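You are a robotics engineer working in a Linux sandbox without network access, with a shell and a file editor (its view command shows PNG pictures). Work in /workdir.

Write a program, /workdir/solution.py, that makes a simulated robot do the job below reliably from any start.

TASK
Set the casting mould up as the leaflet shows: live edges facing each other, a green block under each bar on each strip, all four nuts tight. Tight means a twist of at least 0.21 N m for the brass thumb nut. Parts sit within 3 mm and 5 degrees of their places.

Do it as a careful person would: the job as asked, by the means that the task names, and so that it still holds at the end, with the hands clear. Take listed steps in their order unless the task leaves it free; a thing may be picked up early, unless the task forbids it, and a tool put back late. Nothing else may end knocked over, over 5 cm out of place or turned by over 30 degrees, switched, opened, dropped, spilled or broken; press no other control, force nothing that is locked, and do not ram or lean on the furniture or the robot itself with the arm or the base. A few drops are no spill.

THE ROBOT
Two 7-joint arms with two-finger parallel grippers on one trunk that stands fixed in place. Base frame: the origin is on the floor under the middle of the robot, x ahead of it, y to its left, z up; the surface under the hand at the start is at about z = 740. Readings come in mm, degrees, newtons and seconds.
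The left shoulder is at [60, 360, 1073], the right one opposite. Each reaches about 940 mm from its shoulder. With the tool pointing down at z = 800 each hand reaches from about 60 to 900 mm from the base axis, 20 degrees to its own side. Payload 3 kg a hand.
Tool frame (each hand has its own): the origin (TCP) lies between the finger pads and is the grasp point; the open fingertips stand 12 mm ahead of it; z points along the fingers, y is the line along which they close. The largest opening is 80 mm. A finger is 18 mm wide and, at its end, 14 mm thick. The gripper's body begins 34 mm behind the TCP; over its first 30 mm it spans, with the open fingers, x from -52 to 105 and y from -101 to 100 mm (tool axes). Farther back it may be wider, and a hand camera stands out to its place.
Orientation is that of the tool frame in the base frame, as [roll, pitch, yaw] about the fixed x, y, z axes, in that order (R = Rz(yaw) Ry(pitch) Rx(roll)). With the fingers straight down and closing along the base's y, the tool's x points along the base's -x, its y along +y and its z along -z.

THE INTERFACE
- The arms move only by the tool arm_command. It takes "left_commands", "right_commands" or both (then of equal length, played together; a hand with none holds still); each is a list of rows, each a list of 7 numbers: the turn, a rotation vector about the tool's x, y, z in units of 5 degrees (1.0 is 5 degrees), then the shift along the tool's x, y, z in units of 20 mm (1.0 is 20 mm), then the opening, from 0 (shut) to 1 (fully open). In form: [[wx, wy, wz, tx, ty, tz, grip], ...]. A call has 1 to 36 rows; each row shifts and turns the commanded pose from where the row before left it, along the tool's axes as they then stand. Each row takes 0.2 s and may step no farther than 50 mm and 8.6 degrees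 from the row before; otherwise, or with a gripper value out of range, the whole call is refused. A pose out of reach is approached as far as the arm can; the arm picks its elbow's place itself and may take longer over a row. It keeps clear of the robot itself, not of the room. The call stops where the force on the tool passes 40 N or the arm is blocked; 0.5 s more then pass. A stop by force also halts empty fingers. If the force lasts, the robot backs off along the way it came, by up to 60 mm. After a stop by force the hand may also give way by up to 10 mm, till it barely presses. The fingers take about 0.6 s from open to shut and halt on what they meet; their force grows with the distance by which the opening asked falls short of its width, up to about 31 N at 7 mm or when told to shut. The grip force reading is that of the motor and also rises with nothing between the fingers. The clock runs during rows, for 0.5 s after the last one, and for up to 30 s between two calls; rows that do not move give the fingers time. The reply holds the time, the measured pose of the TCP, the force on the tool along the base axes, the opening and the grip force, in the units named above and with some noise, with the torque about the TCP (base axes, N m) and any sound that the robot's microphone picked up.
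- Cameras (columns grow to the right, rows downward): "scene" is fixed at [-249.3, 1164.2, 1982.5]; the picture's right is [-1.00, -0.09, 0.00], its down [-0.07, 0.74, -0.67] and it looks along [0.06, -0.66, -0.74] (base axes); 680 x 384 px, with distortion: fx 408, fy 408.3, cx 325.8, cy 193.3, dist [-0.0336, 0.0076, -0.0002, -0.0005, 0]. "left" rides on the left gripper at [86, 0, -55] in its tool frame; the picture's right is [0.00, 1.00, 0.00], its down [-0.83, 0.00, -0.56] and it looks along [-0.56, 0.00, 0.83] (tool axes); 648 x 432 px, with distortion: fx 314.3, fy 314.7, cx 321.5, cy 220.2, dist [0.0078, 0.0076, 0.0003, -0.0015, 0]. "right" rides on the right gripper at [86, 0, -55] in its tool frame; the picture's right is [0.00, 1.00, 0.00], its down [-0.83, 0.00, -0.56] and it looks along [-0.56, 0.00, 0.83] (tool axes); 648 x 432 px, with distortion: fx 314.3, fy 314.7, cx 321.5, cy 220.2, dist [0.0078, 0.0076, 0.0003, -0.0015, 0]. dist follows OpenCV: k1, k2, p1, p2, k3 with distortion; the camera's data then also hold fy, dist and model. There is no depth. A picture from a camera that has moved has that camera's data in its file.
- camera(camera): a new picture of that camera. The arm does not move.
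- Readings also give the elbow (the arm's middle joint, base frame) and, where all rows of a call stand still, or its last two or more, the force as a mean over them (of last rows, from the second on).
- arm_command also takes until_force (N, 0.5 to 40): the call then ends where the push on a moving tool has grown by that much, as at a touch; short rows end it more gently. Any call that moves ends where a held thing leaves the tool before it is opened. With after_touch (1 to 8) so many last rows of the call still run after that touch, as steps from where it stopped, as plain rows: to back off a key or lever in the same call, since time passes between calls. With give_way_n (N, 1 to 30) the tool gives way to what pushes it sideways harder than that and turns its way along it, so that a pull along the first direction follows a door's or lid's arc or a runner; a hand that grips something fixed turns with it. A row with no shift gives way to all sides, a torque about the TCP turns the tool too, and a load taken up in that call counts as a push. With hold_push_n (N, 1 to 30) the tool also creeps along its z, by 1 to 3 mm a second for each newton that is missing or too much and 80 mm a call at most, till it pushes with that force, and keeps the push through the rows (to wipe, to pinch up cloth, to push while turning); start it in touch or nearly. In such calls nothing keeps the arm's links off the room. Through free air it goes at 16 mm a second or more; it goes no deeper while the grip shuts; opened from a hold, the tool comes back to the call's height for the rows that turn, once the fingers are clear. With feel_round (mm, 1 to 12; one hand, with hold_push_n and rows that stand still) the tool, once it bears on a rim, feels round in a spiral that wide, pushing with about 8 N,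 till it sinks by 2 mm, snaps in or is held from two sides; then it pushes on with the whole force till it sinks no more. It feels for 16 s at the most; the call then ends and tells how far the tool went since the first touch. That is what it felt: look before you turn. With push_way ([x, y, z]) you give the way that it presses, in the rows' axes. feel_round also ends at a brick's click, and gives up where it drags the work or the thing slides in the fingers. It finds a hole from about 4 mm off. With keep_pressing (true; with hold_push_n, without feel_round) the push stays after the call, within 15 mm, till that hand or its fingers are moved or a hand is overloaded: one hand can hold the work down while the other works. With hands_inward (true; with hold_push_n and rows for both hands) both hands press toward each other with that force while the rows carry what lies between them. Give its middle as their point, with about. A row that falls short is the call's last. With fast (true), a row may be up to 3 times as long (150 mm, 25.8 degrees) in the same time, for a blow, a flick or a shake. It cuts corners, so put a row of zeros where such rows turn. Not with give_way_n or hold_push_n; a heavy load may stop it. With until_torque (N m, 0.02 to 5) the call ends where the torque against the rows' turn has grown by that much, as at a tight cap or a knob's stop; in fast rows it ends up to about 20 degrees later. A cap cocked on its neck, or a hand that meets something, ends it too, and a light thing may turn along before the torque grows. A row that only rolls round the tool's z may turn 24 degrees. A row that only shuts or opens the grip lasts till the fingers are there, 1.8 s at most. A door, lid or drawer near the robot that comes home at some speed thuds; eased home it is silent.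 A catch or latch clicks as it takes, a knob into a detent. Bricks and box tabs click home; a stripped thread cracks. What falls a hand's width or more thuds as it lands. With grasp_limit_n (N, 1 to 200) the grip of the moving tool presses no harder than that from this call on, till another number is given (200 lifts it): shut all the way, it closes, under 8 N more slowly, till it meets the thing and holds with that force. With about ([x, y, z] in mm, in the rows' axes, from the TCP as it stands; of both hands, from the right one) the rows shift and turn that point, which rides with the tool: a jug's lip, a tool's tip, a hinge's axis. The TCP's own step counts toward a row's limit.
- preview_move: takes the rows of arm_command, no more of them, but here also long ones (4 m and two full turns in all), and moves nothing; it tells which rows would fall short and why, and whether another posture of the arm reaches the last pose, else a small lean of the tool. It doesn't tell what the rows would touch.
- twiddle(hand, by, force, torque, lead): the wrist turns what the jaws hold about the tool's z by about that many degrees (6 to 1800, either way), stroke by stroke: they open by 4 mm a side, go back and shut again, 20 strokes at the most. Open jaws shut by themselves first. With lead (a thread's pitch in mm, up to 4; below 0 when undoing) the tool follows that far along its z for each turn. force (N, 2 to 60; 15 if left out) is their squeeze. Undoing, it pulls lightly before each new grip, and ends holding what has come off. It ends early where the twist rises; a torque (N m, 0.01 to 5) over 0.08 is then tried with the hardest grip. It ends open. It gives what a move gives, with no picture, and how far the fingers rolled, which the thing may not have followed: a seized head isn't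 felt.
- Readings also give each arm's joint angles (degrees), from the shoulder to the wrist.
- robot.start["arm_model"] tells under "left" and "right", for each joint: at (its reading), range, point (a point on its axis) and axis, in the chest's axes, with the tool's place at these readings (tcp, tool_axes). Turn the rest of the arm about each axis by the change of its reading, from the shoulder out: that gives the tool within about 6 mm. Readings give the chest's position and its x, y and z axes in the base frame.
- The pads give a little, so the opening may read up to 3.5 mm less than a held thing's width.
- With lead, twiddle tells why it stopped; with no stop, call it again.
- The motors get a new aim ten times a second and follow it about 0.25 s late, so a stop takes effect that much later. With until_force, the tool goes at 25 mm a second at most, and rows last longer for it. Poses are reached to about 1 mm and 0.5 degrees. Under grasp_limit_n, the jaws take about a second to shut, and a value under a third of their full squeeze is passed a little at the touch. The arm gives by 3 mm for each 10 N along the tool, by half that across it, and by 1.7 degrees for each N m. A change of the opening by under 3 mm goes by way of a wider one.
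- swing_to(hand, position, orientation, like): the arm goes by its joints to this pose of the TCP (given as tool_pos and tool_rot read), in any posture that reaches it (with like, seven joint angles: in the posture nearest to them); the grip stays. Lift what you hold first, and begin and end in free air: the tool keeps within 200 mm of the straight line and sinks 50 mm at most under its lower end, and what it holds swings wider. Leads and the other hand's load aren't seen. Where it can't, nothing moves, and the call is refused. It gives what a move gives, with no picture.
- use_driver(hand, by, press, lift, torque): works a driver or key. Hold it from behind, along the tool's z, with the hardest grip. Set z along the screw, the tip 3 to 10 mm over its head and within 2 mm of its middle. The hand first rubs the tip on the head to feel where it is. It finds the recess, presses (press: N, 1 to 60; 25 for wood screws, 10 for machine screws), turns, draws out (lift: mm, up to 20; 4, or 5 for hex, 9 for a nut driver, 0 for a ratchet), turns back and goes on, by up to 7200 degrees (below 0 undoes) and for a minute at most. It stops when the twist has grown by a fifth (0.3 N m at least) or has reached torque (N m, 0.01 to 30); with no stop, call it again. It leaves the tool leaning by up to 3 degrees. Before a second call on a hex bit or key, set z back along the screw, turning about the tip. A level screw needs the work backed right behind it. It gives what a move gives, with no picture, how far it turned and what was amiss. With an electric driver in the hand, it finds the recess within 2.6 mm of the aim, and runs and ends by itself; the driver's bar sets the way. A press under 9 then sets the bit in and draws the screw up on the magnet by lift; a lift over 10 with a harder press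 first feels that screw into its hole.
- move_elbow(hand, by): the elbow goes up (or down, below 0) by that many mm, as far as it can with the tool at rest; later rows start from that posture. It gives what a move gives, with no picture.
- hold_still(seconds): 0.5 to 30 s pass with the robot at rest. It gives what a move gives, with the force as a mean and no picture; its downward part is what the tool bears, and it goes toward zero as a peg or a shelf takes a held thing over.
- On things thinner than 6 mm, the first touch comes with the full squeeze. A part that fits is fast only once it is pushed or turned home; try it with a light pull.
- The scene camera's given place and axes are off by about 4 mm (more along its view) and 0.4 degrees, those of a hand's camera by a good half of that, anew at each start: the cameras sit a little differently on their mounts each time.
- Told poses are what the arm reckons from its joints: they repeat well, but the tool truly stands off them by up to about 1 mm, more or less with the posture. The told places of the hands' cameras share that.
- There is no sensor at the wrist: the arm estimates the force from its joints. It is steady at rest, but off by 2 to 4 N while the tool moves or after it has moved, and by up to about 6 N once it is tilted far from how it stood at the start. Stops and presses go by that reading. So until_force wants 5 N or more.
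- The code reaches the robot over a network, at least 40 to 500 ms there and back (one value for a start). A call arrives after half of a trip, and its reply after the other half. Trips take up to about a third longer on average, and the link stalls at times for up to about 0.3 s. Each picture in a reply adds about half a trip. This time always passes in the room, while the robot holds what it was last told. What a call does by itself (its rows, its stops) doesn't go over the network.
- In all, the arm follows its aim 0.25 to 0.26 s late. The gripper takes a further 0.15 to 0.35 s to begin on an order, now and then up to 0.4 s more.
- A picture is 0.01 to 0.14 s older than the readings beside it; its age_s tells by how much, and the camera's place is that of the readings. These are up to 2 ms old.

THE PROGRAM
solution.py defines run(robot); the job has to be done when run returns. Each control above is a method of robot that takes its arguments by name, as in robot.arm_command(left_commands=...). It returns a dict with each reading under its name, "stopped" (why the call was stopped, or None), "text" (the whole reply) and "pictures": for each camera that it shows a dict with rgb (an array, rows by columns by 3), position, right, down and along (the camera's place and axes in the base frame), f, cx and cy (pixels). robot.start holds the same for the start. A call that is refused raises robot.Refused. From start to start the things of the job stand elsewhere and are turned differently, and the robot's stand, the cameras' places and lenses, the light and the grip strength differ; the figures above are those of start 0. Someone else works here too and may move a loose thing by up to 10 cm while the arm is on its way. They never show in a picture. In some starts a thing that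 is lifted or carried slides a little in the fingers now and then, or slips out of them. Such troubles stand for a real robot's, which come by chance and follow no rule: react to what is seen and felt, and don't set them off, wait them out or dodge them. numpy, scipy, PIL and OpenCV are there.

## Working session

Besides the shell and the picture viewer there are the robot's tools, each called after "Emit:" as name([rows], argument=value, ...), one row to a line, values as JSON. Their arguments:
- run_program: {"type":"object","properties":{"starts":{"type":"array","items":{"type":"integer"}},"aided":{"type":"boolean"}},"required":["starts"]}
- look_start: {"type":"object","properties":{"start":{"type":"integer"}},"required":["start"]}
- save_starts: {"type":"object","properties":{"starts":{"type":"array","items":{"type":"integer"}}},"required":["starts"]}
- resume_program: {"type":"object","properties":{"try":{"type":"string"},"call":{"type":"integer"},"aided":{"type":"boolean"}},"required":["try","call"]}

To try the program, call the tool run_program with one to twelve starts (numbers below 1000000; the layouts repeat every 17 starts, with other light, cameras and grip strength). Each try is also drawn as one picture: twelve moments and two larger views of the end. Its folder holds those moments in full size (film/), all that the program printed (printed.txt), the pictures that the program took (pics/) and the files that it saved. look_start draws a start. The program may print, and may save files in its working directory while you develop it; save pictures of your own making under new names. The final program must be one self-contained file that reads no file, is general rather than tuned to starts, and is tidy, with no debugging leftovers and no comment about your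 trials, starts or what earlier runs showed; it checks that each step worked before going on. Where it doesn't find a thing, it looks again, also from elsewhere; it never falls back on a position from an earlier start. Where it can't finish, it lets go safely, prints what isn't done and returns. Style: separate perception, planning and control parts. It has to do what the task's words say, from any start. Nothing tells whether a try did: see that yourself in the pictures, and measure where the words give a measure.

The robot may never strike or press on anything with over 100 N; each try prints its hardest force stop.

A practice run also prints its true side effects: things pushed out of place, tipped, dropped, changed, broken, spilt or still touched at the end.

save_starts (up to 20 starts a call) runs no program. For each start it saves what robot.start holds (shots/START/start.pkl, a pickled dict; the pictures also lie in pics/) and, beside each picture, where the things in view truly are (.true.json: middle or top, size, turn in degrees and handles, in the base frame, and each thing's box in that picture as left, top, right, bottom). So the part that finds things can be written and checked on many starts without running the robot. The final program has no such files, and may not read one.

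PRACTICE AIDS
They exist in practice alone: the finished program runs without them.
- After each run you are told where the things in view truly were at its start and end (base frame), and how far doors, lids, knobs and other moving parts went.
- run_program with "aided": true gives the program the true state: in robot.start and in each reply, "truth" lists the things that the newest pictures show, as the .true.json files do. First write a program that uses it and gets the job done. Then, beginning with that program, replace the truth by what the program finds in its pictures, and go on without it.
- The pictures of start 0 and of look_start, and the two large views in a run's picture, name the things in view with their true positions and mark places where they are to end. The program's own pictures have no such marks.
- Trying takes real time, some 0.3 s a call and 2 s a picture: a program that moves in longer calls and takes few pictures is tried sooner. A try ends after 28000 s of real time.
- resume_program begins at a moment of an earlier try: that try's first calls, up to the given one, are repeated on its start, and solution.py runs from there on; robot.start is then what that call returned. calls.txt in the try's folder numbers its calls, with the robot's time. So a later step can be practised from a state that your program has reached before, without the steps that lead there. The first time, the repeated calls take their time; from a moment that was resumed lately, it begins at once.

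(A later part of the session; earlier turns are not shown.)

```bash
cd /workdir && cat src/00_head.py src/10_geometry.py src/50_arm.py
```

```text
"""Set up the casting mould: strips, long walls, short walls, blocks, bars, nuts.

The file has five parts: geometry, perception, planning, control and the job itself.
Lengths are in mm and angles in degrees; a pose is a 4 x 4 matrix in the robot's base frame.
"""
import collections
import contextlib
import functools
import itertools
import math
from dataclasses import dataclass, field, replace

import cv2
import numpy as np
from scipy.spatial import ConvexHull
from scipy.spatial.transform import Rotation


# ======================================================================================
# Geometry: poses, and the shapes of the parts and of the gripper
# ======================================================================================

UP = np.array([0.0, 0.0, 1.0])
DOWN = np.diag([-1.0, 1.0, -1.0, 1.0])
TABLE_Z = 740.0
BOARD_HEIGHT = 9.0
PLATE = 18.0
FULL_OPENING = 80.0
GROOVE_DEPTH = 6.0
STUD_X, STUD_Y, STUD_TOP = 55.0, 77.0, 76.0
STUDS = [(sx * STUD_X, sy * STUD_Y) for sx in (-1, 1) for sy in (-1, 1)]


def shift(x=0.0, y=0.0, z=0.0):
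    pose = np.eye(4)
    pose[:3, 3] = x, y, z
    return pose


def turn(x=0.0, y=0.0, z=0.0):
    """The pose of a rotation vector given in degrees."""
    pose = np.eye(4)
    pose[:3, :3] = Rotation.from_rotvec([x, y, z], degrees=True).as_matrix()
    return pose


def inverse(pose):
    result = np.eye(4)
    result[:3, :3] = pose[:3, :3].T
    result[:3, 3] = -pose[:3, :3].T @ pose[:3, 3]
    return result


def transform(pose, points):
    return np.asarray(points, float) @ pose[:3, :3].T + pose[:3, 3]


def rotation_vector(pose):
    return Rotation.from_matrix(pose[:3, :3]).as_rotvec(degrees=True)


def unit(vectors):
    vectors = np.asarray(vectors, float)
    return vectors / np.maximum(np.linalg.norm(vectors, axis=-1, keepdims=True), 1e-9)


def heading(pose):
    """The direction of a pose's x axis, seen from above."""
    return math.degrees(math.atan2(pose[1, 0], pose[0, 0]))


def tilt(pose):
    return math.degrees(math.acos(np.clip(pose[2, 2], -1.0, 1.0)))


def wrap(angle, period=360.0):
    return (angle + period / 2) % period - period / 2


def distance(a, b):
    return float(np.linalg.norm(a[:3, 3] - b[:3, 3]))


def angle_between(a, b):
    return math.degrees(math.acos(np.clip((np.sum(a[:3, :3] * b[:3, :3]) - 1) / 2, -1.0, 1.0)))


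def raised(pose, height):
    return shift(z=height) @ pose


def upright(pose):
    """The pose with its z axis turned straight up by the shortest way."""
    axis = np.cross(pose[:3, 2], UP)
    if np.linalg.norm(axis) < 1e-6:
        axis = pose[:3, 1]
    result = turn(*(unit(axis) * tilt(pose))) @ pose
    result[:3, 3] = pose[:3, 3]
    return result


def rectangle(half_x, half_y, x=0.0, y=0.0):
    return np.array([(-1, -1), (1, -1), (1, 1), (-1, 1)]) * (half_x, half_y) + (x, y)


def circle(radius, count, x=0.0, y=0.0):
    angles = np.arange(count) * 2 * np.pi / count
    return radius * np.c_[np.cos(angles), np.sin(angles)] + (x, y)


def extrude(outline, low, high):
    return np.vstack([np.c_[outline, np.full(len(outline), z)] for z in (low, high)])


class Solid:
    """A convex body, kept as its corners and its bounding planes."""

    def __init__(self, corners):
        self.corners = np.asarray(corners, float)
        self.planes = np.unique(ConvexHull(self.corners).equations.round(6), axis=0)

    def depth_outside(self, points):
        return (points @ self.planes[:, :3].T + self.planes[:, 3]).max(axis=-1)

    def skin(self, spacing):
        """Points all over the surface."""
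        points = []
        for triangle in self.corners[ConvexHull(self.corners).simplices]:
            count = math.ceil(np.linalg.norm(triangle - np.roll(triangle, 1, axis=0), axis=1).max() / spacing)
            a, b = np.triu_indices(count + 1)
            points.append(np.c_[a, b - a, count - b] @ triangle / count)
        points = np.vstack(points)
        outer_first = points[np.argsort(-np.linalg.norm(points - points.mean(axis=0), axis=1))]
        return outer_first[np.unique(np.round(outer_first / spacing), axis=0, return_index=True)[1]]

    def hides(self, points, eye, margin):
        """Which points are behind or in the body, grown by the margin, as seen from the eye."""
        start = points @ self.planes[:, :3].T + self.planes[:, 3] - margin
        slope = (eye - points) @ self.planes[:, :3].T
        slope = np.where(np.abs(slope) < 1e-9, 1e-9, slope)
        crossing = -start / slope
        enters = np.where(slope < 0, crossing, 0.0).max(axis=1)
        leaves = np.where(slope > 0, crossing, 1.0).min(axis=1)
        return np.maximum(enters, 0.0) < np.minimum(leaves, 1.0)


class Shape:
    """A part in its own frame: convex solids, and sample points along its edges.

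    An edge sample holds a point, its tangent, the normals of the two faces that meet there,
    the radius by which the edge is rounded, and whether it is the rim of a recess.
    """

    def __init__(self, size, step, finest=3.5):
        self.size = np.array(size, float)
        self.step, self.finest = step, finest
        self.solids, self.self_hiding, self.coloured = [], [], []
        self.edges = np.zeros((0, 14))

    def skin(self):
        return np.vstack([solid.skin(0.6 * self.step) for solid in self.solids])

    def add_edge(self, a, b, normal_a, normal_b, radius=0.0, recess=False, step=None):
        a, b = np.asarray(a, float), np.asarray(b, float)
        count = max(1, round(np.linalg.norm(b - a) / (step or self.step)))
        inset = radius * (np.asarray(normal_a, float) + normal_b)
        points = a + (b - a) * ((np.arange(count) + 0.5) / count)[:, None] - inset
        rest = np.r_[unit(b - a), normal_a, normal_b, radius, recess]
        self.edges = np.vstack([self.edges, np.c_[points, np.tile(rest, (count, 1))]])

    def add_rim(self, outline, z, facing, radius=0.0, recess=False):
        """The border of a level face (outline anticlockwise) that looks up (1) or down (-1)."""
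        for a, b in zip(outline, np.roll(outline, -1, axis=0)):
            side = unit([b[1] - a[1], a[0] - b[0], 0.0]) * (-1 if recess else 1)
            step = min(self.step, max(np.linalg.norm(b - a) / 3, self.finest))
            self.add_edge((*a, z), (*b, z), facing * UP, side, radius, recess, step)

    def add_prism(self, outline, low, high, radius=0.0):
        self.add_rim(outline, high, 1, radius)
        self.add_rim(outline, low, -1, radius)
        for before, corner, after in zip(np.roll(outline, 1, axis=0), outline, np.roll(outline, -1, axis=0)):
            first, second = unit(corner - before), unit(after - corner)
            if first[0] * second[1] - first[1] * second[0] > 0.05:
                sharp = first @ second < 0.5
                self.add_edge((*corner, low), (*corner, high), (first[1], -first[0], 0.0),
                              (second[1], -second[0], 0.0), radius * sharp, step=min(self.step, 5.0))
        self.solids.append(Solid(extrude(outline, low, high)))


def base_shape():
    """The base plate; its origin is the middle of its top face."""
    shape = Shape((290, 190, PLATE), 9.0)
    shape.add_rim(rectangle(145, 95), 0.0, 1)
    shape.add_rim(rectangle(99.4, 49.4), 0.0, 1)
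    half = np.array([(125.6, -62.6), (125.6, -49.4), (112.6, -49.4), (112.6, 49.4), (125.6, 49.4), (125.6, 62.6)])
    shape.add_rim(np.vstack([half, -half]), 0.0, 1, recess=True)
    shape.edges[:, 13] = 1.0
    shape.solids = [Solid(extrude(rectangle(145, 95), -PLATE, 0.0))]
    shape.self_hiding = [Solid(extrude(circle(6.0, 8, x, y), 0.0, STUD_TOP)) for x, y in STUDS]
    shape.solids += [Solid(extrude(circle(4.2, 8, x, y), 0.0, STUD_TOP)) for x, y in STUDS]
    shape.coloured = [extrude(rectangle(145, 95), 0.0, 0.0)]
    return shape


def wall_shape(length, slotted):
    """A wall; the long one has two slots in its -y face."""
    shape = Shape((length, 12, 42), 7.0 if slotted else 5.0, finest=1.4)
    outline = rectangle(length / 2, 6)
    if slotted:
        slots = [(x + dx, y) for x in (-106, 106) for dx, y in ((-6.6, -6), (-6.6, -2), (6.6, -2), (6.6, -6))]
        outline = np.vstack([outline[:1], slots, outline[1:]])
    shape.add_prism(outline, -21, 21, radius=0.6)
    shape.coloured = [shape.solids[0].corners]
    return shape


def strip_shape(live_edge):
    """A timber strip with its sawn face at +y and its live edge toward -y."""
    shape = Shape((196, 38, 24), 7.0)
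    outline = np.vstack([np.c_[np.r_[-98, np.arange(-84, 85, 12), 98], live_edge], [(98, 19), (-98, 19)]])
    shape.add_prism(outline, -12, 12)
    shape.live_edge = outline[:-2]
    shape.coloured = [extrude(rectangle(98, 14.5, y=4.5), 12, 12)]
    return shape


def bar_shape():
    shape = Shape((184, 22, 12), 6.0)
    shape.add_prism(rectangle(92, 11), -6, 6, radius=0.3)
    for x in (-STUD_Y, STUD_Y):
        for facing in (1, -1):
            shape.add_rim(circle(5.05, 12, x), 6 * facing, facing, recess=True)
    shape.coloured = [extrude(rectangle(70, 11), 6, 6)]
    return shape


def block_shape():
    shape = Shape((24, 24, 22), 4.0)
    shape.add_prism(circle(12.05, 28), -11, 11, radius=1.2)
    shape.coloured = [shape.solids[0].corners]
    return shape


def nut_shape():
    """A knurled disc with a narrow collar below it."""
    shape = Shape((29, 29, 15), 4.0)
    shape.add_prism(circle(14.1, 28), -2.5, 7.5, radius=0.6)
    shape.add_prism(circle(7.8, 16), -7.5, -2.5)
    shape.edges = shape.edges[(np.abs(shape.edges[:, 2] + 2.5) > 0.01)]
    for facing in (1, -1):
        shape.add_rim(circle(4.3, 12), 7.5 * facing, facing, recess=True)
    shape.self_hiding = [Solid(extrude(circle(12.5, 12), -1.5, 6.0))]
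    shape.coloured = [solid.corners for solid in shape.solids]
    return shape


SHAPES = {
    "base": base_shape(),
    "red strip": strip_shape([-11.1, -12.8, -14.8, -16.8, -18.3, -18.9, -18.3, -16.3, -14.0, -13.8, -12.2,
                              -11.1, -10.5, -11.0, -12.0, -14.0, -17.4]),
    "yellow strip": strip_shape([-15.9, -16.7, -17.0, -18.4, -18.8, -15.3, -13.2, -12.2, -11.0, -10.0, -9.9,
                                 -11.2, -13.2, -13.5, -14.7, -16.6, -18.7]),
    "long wall": wall_shape(250, slotted=True),
    "short wall": wall_shape(106, slotted=False),
    "block": block_shape(),
    "bar": bar_shape(),
    "nut": nut_shape(),
}
ROUND = ("block", "nut")


def lowest(kind, pose):
    return min(transform(pose, solid.corners)[:, 2].min() for solid in SHAPES[kind].solids)


def lying_roll(kind, pose):
    """The quarter turns about its length, in degrees, that bring a long part's frame upright."""
    return 0 if kind in ROUND else 90 * round(math.degrees(math.atan2(-pose[2, 1], pose[2, 2])) / 90)


def finger_boxes(opening):
    """The fingers as boxes in the tool frame: rows of middle and half size."""
    gap = opening / 2
    boxes = [(0, gap + 7.0, 2, 9, 7.0, 10), (0, gap + 12, -14, 10, 8, 6), (0, gap + 18, -29, 10.5, 9, 9)]
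    return np.array([(x, side * y, z, a, b, c) for side in (-1, 1) for x, y, z, a, b, c in boxes])


HAND_BOXES = np.array([(0, 0, -46, 22, 102, 11), (0, 0, -80, 32, 102, 25), (-41, 0, -67, 12, 18, 20),
                       (91, 0, -68, 18, 14, 17), (55, 0, -88, 25, 8, 12), (0, 0, -170, 55, 55, 65)], float)
BOX_SIGNS = np.array(list(itertools.product((-1, 1), repeat=3)))


def box_corners(boxes):
    return boxes[:, None, :3] + BOX_SIGNS * boxes[:, None, 3:]


# ======================================================================================
# Control, 1: one arm with its gripper and camera
# ======================================================================================

TOUCH = 7.0
STRONGEST_GRIP = 200.0


class Trouble(Exception):
    """A step didn't go as planned."""


class NoWay(Trouble):
    """A move is out of reach or blocked; nothing has moved."""


def rows_between(poses, grip, step=48.0, angle=8.3):
    """Rows of arm_command that lead through the poses, from the first one on."""
    rows = []
    for start, end in zip(poses, poses[1:]):
        twist = rotation_vector(inverse(start) @ end)
        count = max(1, math.ceil(max(distance(start, end) / step, np.linalg.norm(twist) / angle)))
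        for i in range(count):
            axes = (start @ turn(*(twist * i / count)))[:3, :3]
            rows.append([*(twist / count / 5), *(axes.T @ (end[:3, 3] - start[:3, 3]) / count / 20), grip])
    return np.array(rows).tolist()


def roll_rows(angle, pace, grip):
    count = max(1, math.ceil(abs(angle) / pace))
    return [[0, 0, angle / count / 5, 0, 0, 0, grip]] * count


class Arm:
    """`pose` is where the tool is measured to be, `aim` where it was last sent.
    `load` is the part between the fingers and `hold` how they hold it."""

    def __init__(self, robot, side):
        self.robot, self.side = robot, side
        self.mount = Mount()
        self.grip = 1.0
        self.load, self.hold = None, None
        self.read(robot.start)
        self.aim = self.pose

    def read(self, reply):
        self.pose = shift(*reply[f"{self.side}_tool_pos"])
        self.pose[:3, :3] = Rotation.from_euler("xyz", reply[f"{self.side}_tool_rot"], degrees=True).as_matrix()
        self.force = np.array(reply[f"{self.side}_force"], float)
        self.torque = np.array(reply[f"{self.side}_torque"], float)
        self.width = reply[f"{self.side}_width"]
        self.joints = np.array(reply[f"{self.side}_joint angles"], float)
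        self.stopped = reply.get("stopped")
        self.short = "out of reach" in reply.get("text", "")
        if self.load:
            self.load.pose = self.pose @ inverse(self.hold.pose)

    @property
    def wound(self):
        """How far the last joint stands from the middle of its range, anticlockwise from above."""
        return (self.joints[6] + 45.0) * (1 if self.side == "left" else -1)

    @property
    def twist(self):
        return twist_and_lean(self.side, self.aim, self.wound)[0]

    @property
    def contorted(self):
        """Whether the elbow or the forearm has swung far round, or the tool has not followed its aim."""
        return abs(self.joints[2]) > 115 or abs(self.joints[4]) > 110 or distance(self.aim, self.pose) > 6.0

    @property
    def boxes(self):
        return hand_boxes(self.width, self.load and (self.load.kind, inverse(self.hold.pose)))

    def send(self, rows, end, **options):
        """Play the rows, which end at the given pose; False if something stopped the arm."""
        for first in range(0, len(rows), 36):
            self.read(self.robot.arm_command(**{f"{self.side}_commands": rows[first:first + 36]}, **options))
            if self.stopped:
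                break
        self.aim = self.pose if self.stopped else end
        return not self.stopped

    def move(self, *poses, step=48.0, rest=0, **options):
        rows = rows_between([self.aim, *poses] + [poses[-1]] * rest, self.grip, step)
        return self.send(rows, poses[-1], **options)

    def glide(self, *poses):
        """Move through free air and come to rest."""
        if not self.move(*poses, rest=1):
            raise Trouble(f"the {self.side} arm was stopped: {self.stopped}")
        if distance(self.aim, self.pose) > 6.0 or angle_between(self.aim, self.pose) > 4.0:
            raise Trouble(f"the {self.side} arm fell short")
        if not self.short:
            position = self.pose[:3, 3] + np.clip(self.aim[:3, 3] - self.pose[:3, 3], -0.7, 0.7)
            self.aim = turn(*np.clip(rotation_vector(self.aim @ inverse(self.pose)), -0.35, 0.35)) @ self.pose
            self.aim[:3, 3] = position

    def swing(self, pose):
        """Go by the joints to a pose high in the air, with the elbow up and the wrist unwound."""
        angles = Rotation.from_matrix(pose[:3, :3]).as_euler("xyz", degrees=True)
        posture = [-azimuth(self.side, pose[:3, 3]), -15, 0, 135, 0, 60, 0]
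        self.read(self.robot.swing_to(hand=self.side, position=pose[:3, 3].tolist(), orientation=angles.tolist(),
                                      like=posture))
        self.aim = self.pose

    def reaches(self, *poses):
        samples = poses[::-4][::-1]
        rows = rows_between([self.aim, *samples], self.grip, 400.0, 60.0)
        return "every row is in reach" in self.robot.preview_move(**{f"{self.side}_commands": rows})["text"]

    def lower(self, goal, gently=8.0):
        """Go straight to the goal, slowly at the end, unless something is touched first.
        Returns how far above the goal the tool stands."""
        back = self.aim[:3, 3] - goal[:3, 3]
        near = shift(*(unit(back) * min(gently, np.linalg.norm(back)))) @ goal
        rows = rows_between([self.aim, near], self.grip, 5.0) + rows_between([near, goal], self.grip, 2.0)
        self.send(rows, goal, until_force=TOUCH)
        return self.pose[2, 3] - goal[2, 3]

    def press_along(self, pose, force):
        """Slide level to above the pose while pressing down, so that a part can drop into its seat."""
        level = raised(pose, self.aim[2, 3] - pose[2, 3])
        self.move(level, step=1.0, rest=2, hold_push_n=force, push_way=(self.aim[:3, :3].T @ -UP).tolist())
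        self.aim = raised(self.aim, self.pose[2, 3] - self.aim[2, 3])

    def roll(self, angle, pace=23.0, **options):
        """Turn about the tool's own axis, by at most `pace` degrees a row; False if stopped."""
        return self.send(roll_rows(angle, pace, self.grip), self.aim @ turn(z=angle), **options)

    def regrip(self, width, angle, drop, force):
        """Open to a width, roll by an angle, go down by `drop` and shut again."""
        grip, self.grip = width / FULL_OPENING, 0.0
        rows = [[0] * 6 + [grip], *roll_rows(angle, 23.0, grip), [0] * 5 + [drop / 20, grip], [0] * 6 + [grip], [0] * 7]
        return self.send(rows, self.aim @ turn(z=angle) @ shift(z=drop), grasp_limit_n=force)

    def open_to(self, width):
        self.load = None
        self.grip = float(np.clip(width / FULL_OPENING, 0.0, 1.0))
        self.move(self.aim)

    def close(self, force=STRONGEST_GRIP):
        self.grip = 0.0
        self.move(self.aim, grasp_limit_n=force)

    def holds_width(self, width):
        return -5.0 < self.width - width < 3.5

    def take(self, part, pose, hold):
        """Shut the fingers on a part that has this pose; they centre it between them."""
        self.close()
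        if not self.holds_width(hold.width):
            raise Trouble(f"the fingers missed a {part.kind}")
        taken = inverse(pose) @ self.pose
        self.load, self.hold = part, replace(hold, pose=taken @ shift(y=(inverse(taken) @ hold.pose)[1, 3]))

    def look(self):
        picture = self.robot.camera(camera=self.side)["pictures"][self.side]
        return View(picture, self.pose, self.width, self.mount)
```

```bash
cd /workdir && cat src/60_skills.py src/70_job.py
```

```text
# ======================================================================================
# Control, 2: moving about, and taking the pictures that perception needs
# ======================================================================================

PARKING = {side: shift(400, 520 * way, 1080) @ DOWN for side, way in (("left", 1), ("right", -1))}
BENCH_AREA = (180, -660), (1100, 860)
# Rounds of camera places over the bench: arm, x, y, and how far the camera is leant toward straight down.
SURVEYS = [
    [("left", 380, 520, 20), ("left", 600, 520, 10), ("left", 600, 200, 10), ("left", 380, 200, 20),
     ("right", 380, -330, 20), ("right", 600, -330, 10), ("right", 600, 20, 10), ("right", 380, 20, 20)],
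    [("left", 420, 660, 26), ("left", 620, 620, 10), ("left", 660, 340, 8), ("left", 420, 340, 26),
     ("right", 420, -440, 26), ("right", 660, -400, 8), ("right", 620, -100, 10), ("right", 420, -100, 26)],
]
SURVEY_HEIGHT = 1130.0
SWING_HEIGHT = 1020.0


class Workplace:
    """The two arms and the scene that they share."""

    def __init__(self, robot):
        self.arms = {side: Arm(robot, side) for side in SHOULDERS}
        self.scene = Scene()

    def travel(self, arm, goal, then=None):
        """Bring an arm to a pose, with the other one out of the way unless it offers a part.
        `then` must be in reach from there."""
        other = self.arms[OTHER_SIDE[arm.side]]
        if not other.load and goal is not PARKING[arm.side]:
            self.park(other)
        if arm.contorted:
            self.unwind(arm)
        path = route(self.scene.points(arm.load), arm.side, arm.aim, arm.twist, goal, arm.boxes)
        if not path or not arm.reaches(*path, *([] if then is None else [then])):
            self.scene.refused.append((arm.side, goal if then is None else then))
            raise NoWay(f"the {arm.side} arm has no way to its goal")
        arm.glide(*path)

    def try_travel(self, arm, goal):
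        try:
            self.travel(arm, goal)
        except NoWay:
            return False
        return True

    @staticmethod
    def unwind(arm):
        """Rise well clear of the bench and take up the usual posture again."""
        arm.move(raised(arm.aim, max(0.0, SWING_HEIGHT - arm.pose[2, 3])), step=25.0)
        if arm.pose[2, 3] < SWING_HEIGHT - 90:
            raise Trouble(f"the {arm.side} arm can't rise")
        arm.swing(shift(*np.clip(arm.pose[:2, 3], 420, 560)[:1], arm.pose[1, 3], SWING_HEIGHT + 40) @ DOWN)

    def park(self, arm):
        if distance(arm.aim, PARKING[arm.side]) > 5.0:
            self.travel(arm, PARKING[arm.side])

    def views_of(self, arm, target, distances, count, apart, taken=(), toward=()):
        """Pictures of a point from directions that are well apart."""
        candidates, taken, views = viewpoints(self.scene, arm.side, target, distances), list(taken), []
        for _ in range(count + 4):
            if len(views) == count or not candidates:
                break
            pose = next_viewpoint(candidates, target, taken, [arm.aim, *toward], apart)
            candidates = [candidate for candidate in candidates if candidate[1] is not pose]
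            if self.try_travel(arm, pose):
                taken.append(pose)
                views.append(arm.look())
        return views

    def nearest_arm(self, point):
        """The arm that is at work if it can look at the point, else the one on that side."""
        def remoteness(arm):
            parked = distance(arm.aim, PARKING[arm.side]) < 5.0
            return max(650.0, np.linalg.norm((point - SHOULDERS[arm.side])[:2])) + 100 * parked
        return min(self.arms.values(), key=remoteness)

    def survey(self, places):
        views = []
        for side, x, y, lean in places:
            pose = turn(y=lean) @ DOWN
            pose = within_reach(side, shift(*((x, y, SURVEY_HEIGHT) - (pose @ CAMERA)[:3, 3])) @ pose)
            if self.try_travel(self.arms[side], pose):
                views.append(self.arms[side].look())
        return views

    def explore(self):
        """Find the base, calibrate both cameras on it, and find the parts and the obstacles."""
        scene, views = self.scene, []
        for places in SURVEYS:
            views += self.survey(places)
            if scene.base is None and not self.find_base(views):
                continue
            self.find_missing(views, Plan(*BENCH_AREA, 3.0))
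            scene.bench = Bench(views, Plan(*BENCH_AREA, 4.0), scene.things())
            if not scene.missing():
                return
        if scene.base is None:
            raise Trouble("the base is not in sight")

    def find_base(self, views):
        scene = self.scene
        for fit in search("base", views, Plan(*BENCH_AREA, 5.0), [], 2, levels=(TABLE_Z,)):
            scene.base = raised(fit.pose, TABLE_Z + PLATE - fit.pose[2, 3]) @ turn(z=180 * (fit.pose[0, 1] < 0))
            scene.bench = Bench(views, Plan(*BENCH_AREA, 4.0), scene.things())
            if all(self.calibrate(self.arms[side]) for side in ("right", "left")):
                return True
        scene.base = None
        return False

    def calibrate(self, arm):
        """Fit the camera's seat on the hand to pictures of the base from all round."""
        views = self.views_of(arm, self.scene.base[:3, 3], (270, 320), 3, 38.0)
        fit = fit_shape("base", self.scene.base, views, (5, 5, 0.6, 0.05, 0.05, 3), 8.0, mount=arm.mount)
        arm.mount.calibrated = fit.support > 0.4
        if arm.mount.calibrated:
            self.scene.base = fit.pose
        else:
            arm.mount.correction = np.eye(4)
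        return arm.mount.calibrated

    def find_missing(self, views, plan, thorough=False):
        """Search the views for parts that the scene lacks; thoroughly, also fallen over or on the mould."""
        scene = self.scene
        levels = (TABLE_Z, TABLE_Z + BOARD_HEIGHT)
        if thorough:
            levels += tuple(TABLE_Z + PLATE + z for z in (0, 24, 36, 58))
        for kind in ("long wall", "short wall", "red strip", "yellow strip", "bar", "block", "nut"):
            if scene.missing()[kind]:
                for fit in search(kind, views, plan, scene.things(), scene.missing()[kind], levels, thorough):
                    doubted = any(distance(fit.pose, pose) < 25 for pose in scene.false_finds)
                    if fit.score > (FAIR_SCORE if thorough and not doubted else SURE_SCORE.get(kind, FAIR_SCORE + 0.1 * doubted)):
                        scene.parts.append(Part(kind, scene.grounded(kind, fit.pose)))

    def find_again(self, part):
        """Look for a part that is not where it was thought to be: around there, then everywhere."""
        scene, point = self.scene, np.r_[part.pose[:2, 3], TABLE_Z + 20]
        scene.parts.remove(part)
        scene.false_finds.append(part.pose)
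        views = self.views_of(self.nearest_arm(point), point, (320, 260), 3, 35.0)
        if views:
            self.track_base(views)
            self.find_missing(views, Plan(point[:2] - 270, point[:2] + 270, 3.0), thorough=True)
        if scene.missing()[part.kind]:
            self.look_everywhere()

    def look_everywhere(self):
        views = []
        for places in SURVEYS:
            if self.scene.missing():
                views += self.survey(places)
                self.find_missing(views, Plan(*BENCH_AREA, 3.0), thorough=True)

    def look_again(self, part):
        """Take a fresh, close look at a part."""
        self.update(part, self.views_of(self.nearest_arm(part.pose[:3, 3]), part.pose[:3, 3], (220, 280, 340), 2, 35.0))

    def update(self, part, views):
        scene = self.scene
        if (np.abs(transform(inverse(scene.base), part.pose[:3, 3])[:2]) < SHAPES["base"].size[:2] / 2).all():
            self.require_base(views)
        fit = confirm(part.kind, part.pose, views, scene.things(part))
        if not fit:
            part.slot, part.lost = None, True
            raise Trouble(f"a {part.kind} is not where it was")
        part.pose = scene.grounded(part.kind, fit.pose)

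    def track_base(self, views):
        """Update the base's pose, and with it that of the parts on it; False if it doesn't show there."""
        scene = self.scene
        for play in (3.0, 9.0):
            fit = fit_shape("base", scene.base, views, (play, play, 0.5, 0.05, 0.05, play / 2), play, scene.things()[1:])
            if fit.support > 0.45:
                scene.move_base(fit.pose)
                return True
        return False

    def require_base(self, views):
        if not self.track_base(views):
            self.scene.base_lost = True
            raise Trouble("the base doesn't show where it was")

    def find_base_again(self):
        """Look for the base, with all that is on it, around where it last was."""
        scene, last = self.scene, self.scene.base
        views = self.views_of(self.nearest_arm(last[:3, 3]), last[:3, 3], (380, 330), 3, 30.0)
        load = [(part.kind, inverse(last) @ part.pose) for part in scene.parts if part.slot]
        fit = search_laden_base(last, load, views)
        if not fit:
            raise Trouble("the base is not in sight")
        scene.move_base(fit.pose)
        scene.base_lost = False

    def inspect(self):
        """Look at the mould and free the slots of parts that don't sit right."""
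        scene = self.scene
        views = self.views_of(self.nearest_arm(scene.base[:3, 3]), scene.base[:3, 3] + 20 * UP, (250, 300), 2, 42.0)
        self.require_base(views)
        for part in [part for part in scene.parts if part.slot and part.kind != "nut"]:
            fit = confirm(part.kind, part.pose, views, scene.things(part))
            if fit:
                part.pose = fit.pose
            if scene.is_covered(part):
                continue
            if not fit or not sits_right(scene.base, part):
                print(f"a {part.kind} doesn't sit right")
                part.slot = None


# ======================================================================================
# Control, 3: taking, seating and tightening parts
# ======================================================================================

THREAD_PITCH = 1.25
SNUG = 1.0
NUT_FACET, STROKE = 45.0, 270.0
LIGHT_GRIP = 9.0
SEARCH_RINGS = [(-radius * math.cos(angle), -radius * math.sin(angle), 0.4 * (i % 3 - 1)) for radius, count in ((1.7, 6), (2.8, 9))
                for i, angle in enumerate((np.arange(count) + 0.5) * 2 * np.pi / count)]


class Handler:
    """What the hands do with a part."""

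    def __init__(self, workplace):
        self.place, self.scene = workplace, workplace.scene

    def look_closely(self, transfer):
        """See the part from the side and from right above its grasp."""
        arm, part = self.place.arms[transfer.side], transfer.part
        above = within_reach(arm.side, raised(transfer.grasp, 62.0))
        distances = (170, 220) if part.kind in ROUND else (230, 280)
        views = self.place.views_of(arm, part.pose[:3, 3], distances, 1, 25.0, taken=[above], toward=[above])
        self.place.travel(arm, above, then=transfer.grasp)
        views.append(arm.look())
        self.place.update(part, views)
        if self.scene.stud_of(part):
            raise Trouble("a nut turns out to be on a stud")

    def pick(self, transfer):
        arm, part, grasp = self.place.arms[transfer.side], transfer.part, transfer.grasp
        arm.open_to(transfer.source.opening)
        if distance(arm.aim, grasp) > 90 or angle_between(arm.aim, grasp) > 10:
            self.place.travel(arm, within_reach(arm.side, raised(grasp, 62.0)), then=grasp)
        arm.glide(backed(grasp, 35.0))
        if arm.lower(grasp) > 2.5:
            self.scene.refused.append((arm.side, grasp))
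            raise Trouble(f"the hand met something on its way down to a {part.kind}")
        arm.take(part, transfer.source.pose, transfer.hold)
        if not arm.move(raised(arm.aim, 12.0), raised(arm.aim, 35.0), step=12.0):
            raise Trouble(f"lifting a {part.kind} failed: {arm.stopped}")

    def hand_over(self, giver, meeting):
        """Pass the held part to the other hand, and return that hand."""
        part, taker = giver.load, self.place.arms[OTHER_SIDE[giver.side]]
        self.place.travel(giver, meeting.pose @ giver.hold.pose)
        aside, back, tool = relay_approach(part.pose @ meeting.relay.pose)
        self.place.travel(taker, aside, then=tool)
        taker.grip = (meeting.relay.width + 24) / FULL_OPENING
        taker.glide(back)
        fit = fit_shape(part.kind, part.pose, [taker.look()], (3, 3, 3, 1.5, 2, 2), 7.0)
        pose = fit.pose if fit.support > 0.4 else part.pose
        tool = pose @ meeting.relay.pose
        taker.glide(tool @ shift(z=-25))
        if not taker.move(tool, step=5.0, until_force=TOUCH):
            raise Trouble(f"the {taker.side} hand met something on its way to a {part.kind}")
        taker.take(part, pose, meeting.relay)
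        self.withdraw(giver)
        return taker

    def withdraw(self, arm):
        """Leave the part to the other hand."""
        arm.open_to(min(FULL_OPENING, arm.width + 24))
        arm.glide(*relay_approach(arm.aim)[1::-1])
        arm.grip = 1.0
        self.place.park(arm)

    def check_hold(self, arm, view):
        """Measure how the part lies in the fingers now."""
        part = arm.load
        fit = fit_held(part.kind, part.pose, view, [("base", self.scene.base)])
        if not arm.holds_width(arm.hold.width) or fit.score < 0.3:
            raise Trouble(f"a {part.kind} is not in the fingers as it should be")
        part.pose, arm.hold = fit.pose, replace(arm.hold, pose=inverse(fit.pose) @ arm.pose)

    def aim_at(self, arm, slot, seat):
        """The tool pose that puts the held part at `seat` (on the base), by a fresh picture of both."""
        view = arm.look()
        self.check_hold(arm, view)
        self.place.require_base([view])
        tool = seated_tool(slot.kind, self.scene.base @ seat, arm.hold)
        points = self.scene.points(arm.load)
        if not slot_goals(self.scene, slot.kind, [slot], arm.hold) or clearance(
                points, hand_boxes(arm.hold.width + RELEASE_PLAY), tool, stretch=3.0) < -2.0:
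            raise Trouble(f"a {slot.kind} has slid too far in the fingers")
        return tool

    def seat(self, arm, goal):
        """Carry the held part to its slot and work it in."""
        slot, scene = goal.slot, self.scene
        seat = inverse(scene.base) @ goal.pose
        depth = THREAD_START if slot.kind == "nut" else 0.0
        tool = goal.pose @ arm.hold.pose
        over_studs = scene.base[2, 3] + STUD_TOP + 14 - lowest(slot.kind, goal.pose)
        self.place.travel(arm, within_reach(arm.side, raised(tool, over_studs)), then=tool)
        tool = self.aim_at(arm, slot, seat)
        close = max(slot.entry + 8, 38.0 if slot.kind == "long wall" else 22.0)
        if over_studs > close + 10:
            arm.glide(raised(tool, arm.aim[2, 3] - tool[2, 3]), raised(tool, close))
            tool = self.aim_at(arm, slot, seat)
        if slot.kind == "long wall":
            outward = shift(*(2.0 * goal.pose[:3, 1]))
            arm.glide(raised(outward @ tool, close))
            arm.lower(raised(outward @ tool, slot.entry + 3.5), gently=0.0)
        if arm.aim[2, 3] - tool[2, 3] < close + 15:
            arm.move(raised(tool, arm.aim[2, 3] - tool[2, 3]))
        self.work_in(arm, slot, raised(tool, depth))
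        part = arm.load
        part.slot = slot
        part.pose = raised(scene.base @ seat, depth)
        arm.load = None
        if slot.kind == "nut":
            arm.close(LIGHT_GRIP)
            self.screw(arm, part)
        self.let_go(arm)

    def work_in(self, arm, slot, tool):
        """Lower the part; where it rides on an edge, rub it round under a light push till it drops in.
        A part that stays just above its place is left to settle, and to be judged by eye."""
        slack = 3.5 if slot.kind == "nut" else 1.5
        gap = arm.lower(raised(tool, -1.0), gently=12.0 if slot.entry < 20 else slot.entry + 4) - 1.0
        centre, steps = tool, iter(SEARCH_RINGS if slot.entry else ())
        while gap > slack and arm.holds_width(arm.hold.width):
            step = next(steps, None)
            if step is None:
                break
            arm.press_along(shift(*(centre[:3, :2] @ step[:2] * (1, 1, 0))) @ centre @ turn(z=step[2]), TOUCH)
            before, gap = gap, arm.pose[2, 3] - tool[2, 3]
            if gap > slack and before - gap > 3.5:
                centre, steps = raised(arm.aim, -gap), iter(SEARCH_RINGS)
                gap = arm.lower(raised(centre, -1.0), gently=12.0) - 1.0
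        if gap > slot.safe or not arm.holds_width(arm.hold.width):
            raise Trouble(f"a {slot.kind} won't go into its place")
        if gap > slack:
            arm.move(raised(centre, gap))

    def screw(self, arm, nut):
        """Run a held nut down its stud and, if the bar's other end is held too, draw it tight."""
        while self.scene.height_of(nut) > SNUG + 0.05:
            self.stroke(arm, nut, LIGHT_GRIP, (self.scene.height_of(nut) - SNUG) * 360 / THREAD_PITCH)
        nut.run_down = True
        if self.scene.is_due(nut):
            self.draw_tight(arm, nut)

    def stroke(self, arm, nut, force, most, pace=23.0):
        """Turn a nut by up to `most` degrees, after a fresh grip if the wrist has little way left."""
        if arm.twist < 40.0 - STROKE / 2:
            back = NUT_FACET * math.floor((STROKE / 2 + 3 - arm.twist) / NUT_FACET)
            arm.regrip(NUT_WIDTH + 10, -back, arm.aim[2, 3] - (nut.pose @ holds("nut")[0].pose)[2, 3], force)
        start = arm.twist
        if arm.stopped or not arm.holds_width(NUT_WIDTH) or not arm.roll(min(most, start + STROKE / 2), pace):
            raise Trouble("the fingers have lost a nut on its stud")
        nut.pose = raised(nut.pose, (arm.twist - start) * THREAD_PITCH / 360)

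    def draw_tight(self, arm, nut):
        """Turn a nut with the firmest grip till its knurls have twice forced the fingers apart.
        That takes a twist of the grip force times the length of a flat: 0.3 N m or more."""
        arm.close()
        narrowest, slips = arm.width, 0
        while slips < 2:
            if self.scene.height_of(nut) < -3.0:
                raise Trouble("a nut doesn't get tight")
            self.stroke(arm, nut, STRONGEST_GRIP, 2 * NUT_FACET / 3, pace=7.5)
            slipped = arm.width > narrowest + 0.6
            narrowest, slips = arm.width if slipped else min(narrowest, arm.width), slips + slipped
        nut.tight = True

    def resume_nut(self, nut):
        """Take hold of a nut that is loose on its stud and go on turning it."""
        scene = self.scene
        self.place.look_again(nut)
        if scene.stud_of(nut) is not nut.slot:
            nut.slot, nut.run_down = None, False
            raise Trouble("a nut is not on its stud")
        seat, height = scene.base @ nut.slot.pose, scene.height_of(nut)
        nut.pose = raised(seat, np.clip(height, -0.5, THREAD_START))
        regrip = plan_regrip(scene, nut)
        if not regrip:
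            scene.refused.clear()
            raise Trouble("a nut is out of reach")
        arm, tool = self.place.arms[regrip[0]], regrip[1]
        self.place.travel(arm, raised(tool, 35.0), then=tool)
        self.place.track_base([arm.look()])
        arm.open_to(44.0)
        arm.lower(shift(*(scene.base @ nut.slot.pose - seat)[:3, 3]) @ tool)
        arm.close(LIGHT_GRIP)
        if nut.run_down and height < SNUG + 2.0:
            self.draw_tight(arm, nut)
        else:
            self.screw(arm, nut)
        self.let_go(arm)

    def put_down(self, arm, goal):
        """Set the held part down on a free spot."""
        part = arm.load
        tool = goal.pose @ arm.hold.pose
        self.place.travel(arm, within_reach(arm.side, raised(tool, 25.0)), then=tool)
        arm.lower(raised(tool, -3.0))
        level = lowest(part.kind, goal.pose)
        rest = upright(part.pose) if tilt(part.pose) < 45 else part.pose
        self.let_go(arm)
        part.pose = raised(rest, level - lowest(part.kind, rest))

    def let_go(self, arm):
        """Open a little and rise clear."""
        arm.open_to(min(FULL_OPENING, arm.width + RELEASE_PLAY + 1))
        arm.move(backed(arm.aim, 15.0), within_reach(arm.side, backed(arm.aim, 50.0)), step=18.0)
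        arm.grip = 1.0

# ======================================================================================
# The job
# ======================================================================================

MOST_TROUBLES, MOST_ATTEMPTS = 16, 60


class Job:
    def __init__(self, robot):
        self.place = Workplace(robot)
        self.scene = self.place.scene
        self.handler = Handler(self.place)
        self.mishaps = (Trouble, robot.Refused)

    def candidates(self, slots):
        kinds = {slot.kind for slot in slots}
        return [part for part in self.scene.parts if not part.slot and part.kind in kinds]

    def choose(self, slots):
        """The next transfer, planned on a close look at its part."""
        scene = self.scene
        if not self.candidates(slots):
            self.place.look_everywhere()
        transfer = plan_next(scene, self.candidates(slots), slots)
        for _ in range(2):
            if transfer:
                self.handler.look_closely(transfer)
                part, side = transfer.part, transfer.side
                transfer = plan_next(scene, [part], slots, [side]) or plan_next(scene, [part], slots)
                if transfer and transfer.side == side:
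                    return transfer
        if not transfer:
            scene.refused.clear()
            for part in self.candidates(slots):
                self.place.look_again(part)
            raise Trouble(f"there is no way to take a {slots[0].kind}")
        return transfer

    def advance(self, slots):
        """Bring one part to one of the slots, or to a spot from which it can go there."""
        transfer = self.choose(slots)
        arm, goal = self.place.arms[transfer.side], transfer.goal
        self.handler.pick(transfer)
        while goal and goal.relay:
            arm = self.handler.hand_over(arm, goal)
            goal = plan_onward(self.scene, arm.side, arm.load, arm.hold, slots)
        if not goal:
            raise Trouble(f"there is no way on for a {arm.load.kind}")
        (self.handler.seat if goal.slot else self.handler.put_down)(arm, goal)

    def recover(self):
        """Get the hands free and clear after a trouble."""
        for arm in sorted(self.place.arms.values(), key=lambda arm: bool(arm.load)):
            other = self.place.arms[OTHER_SIDE[arm.side]]
            if arm.load:
                arm.move(arm.aim)
            if other.load and distance(arm.pose, other.pose) < 260:
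                self.handler.withdraw(arm)
            elif arm.load and arm.holds_width(arm.hold.width):
                self.set_aside(arm)
            elif arm.load or arm.aim[2, 3] < 900:
                if arm.load:
                    arm.load.lost = True
                self.handler.let_go(arm)
            arm.load, arm.grip = None, 1.0

    def set_aside(self, arm):
        """Put the held part on a free spot or, failing that, on what is under it."""
        part = arm.load
        for _ in range(2):
            try:
                if lowest(part.kind, part.pose) < 850:
                    arm.move(within_reach(arm.side, raised(arm.aim, 850 - lowest(part.kind, part.pose))), step=20.0)
                goal = arm.holds_width(arm.hold.width) and plan_put_down(self.scene, arm.side, part, arm.hold)
                if goal:
                    return self.handler.put_down(arm, goal)
            except Trouble as trouble:
                print(trouble)
        if arm.holds_width(arm.hold.width):
            arm.lower(raised(arm.aim, TABLE_Z - lowest(part.kind, part.pose)))
        part.lost = True
        self.handler.let_go(arm)

    def work_on(self, number):
        """Do the next thing for a step of the leaflet; returns the number of the step to go on with."""
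        scene, step = self.scene, STEPS[number]
        if scene.base_lost:
            self.place.find_base_again()
        for part in [part for part in scene.parts if part.lost]:
            self.place.find_again(part)
        for part in scene.parts:
            if not part.slot and scene.stud_of(part) in scene.open_slots(STEPS[-1]):
                part.slot = scene.stud_of(part)
        due = [nut for nut in scene.loose_nuts() if scene.is_due(nut)]
        if due:
            self.handler.resume_nut(due[0])
        elif scene.open_slots(step):
            self.advance(scene.open_slots(step))
        else:
            self.place.inspect()
            return next((i for i, earlier in enumerate(STEPS) if scene.unfinished(earlier)), len(STEPS))
        return number

    def assemble(self):
        number, troubles = 0, 0
        for _ in range(MOST_ATTEMPTS):
            try:
                number = self.work_on(number)
            except self.mishaps as trouble:
                print(trouble)
                troubles += 1
                with contextlib.suppress(*self.mishaps):
                    self.recover()
            if number == len(STEPS) or troubles > MOST_TROUBLES:
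                return

    def finish(self):
        """Leave the hands empty and clear, and tell how things stand."""
        with contextlib.suppress(*self.mishaps):
            self.recover()
        for arm in self.place.arms.values():
            with contextlib.suppress(*self.mishaps):
                self.place.park(arm)
        undone = [slot.kind for step in STEPS for slot in self.scene.unfinished(step)]
        if undone:
            print("Not done, still to be placed or tightened:", ", ".join(undone))
        else:
            print("The mould is set up and all four nuts are tight.")


def run(robot):
    job = Job(robot)
    try:
        job.place.explore()
        job.assemble()
    except job.mishaps as trouble:
        print(trouble)
    job.finish()
```

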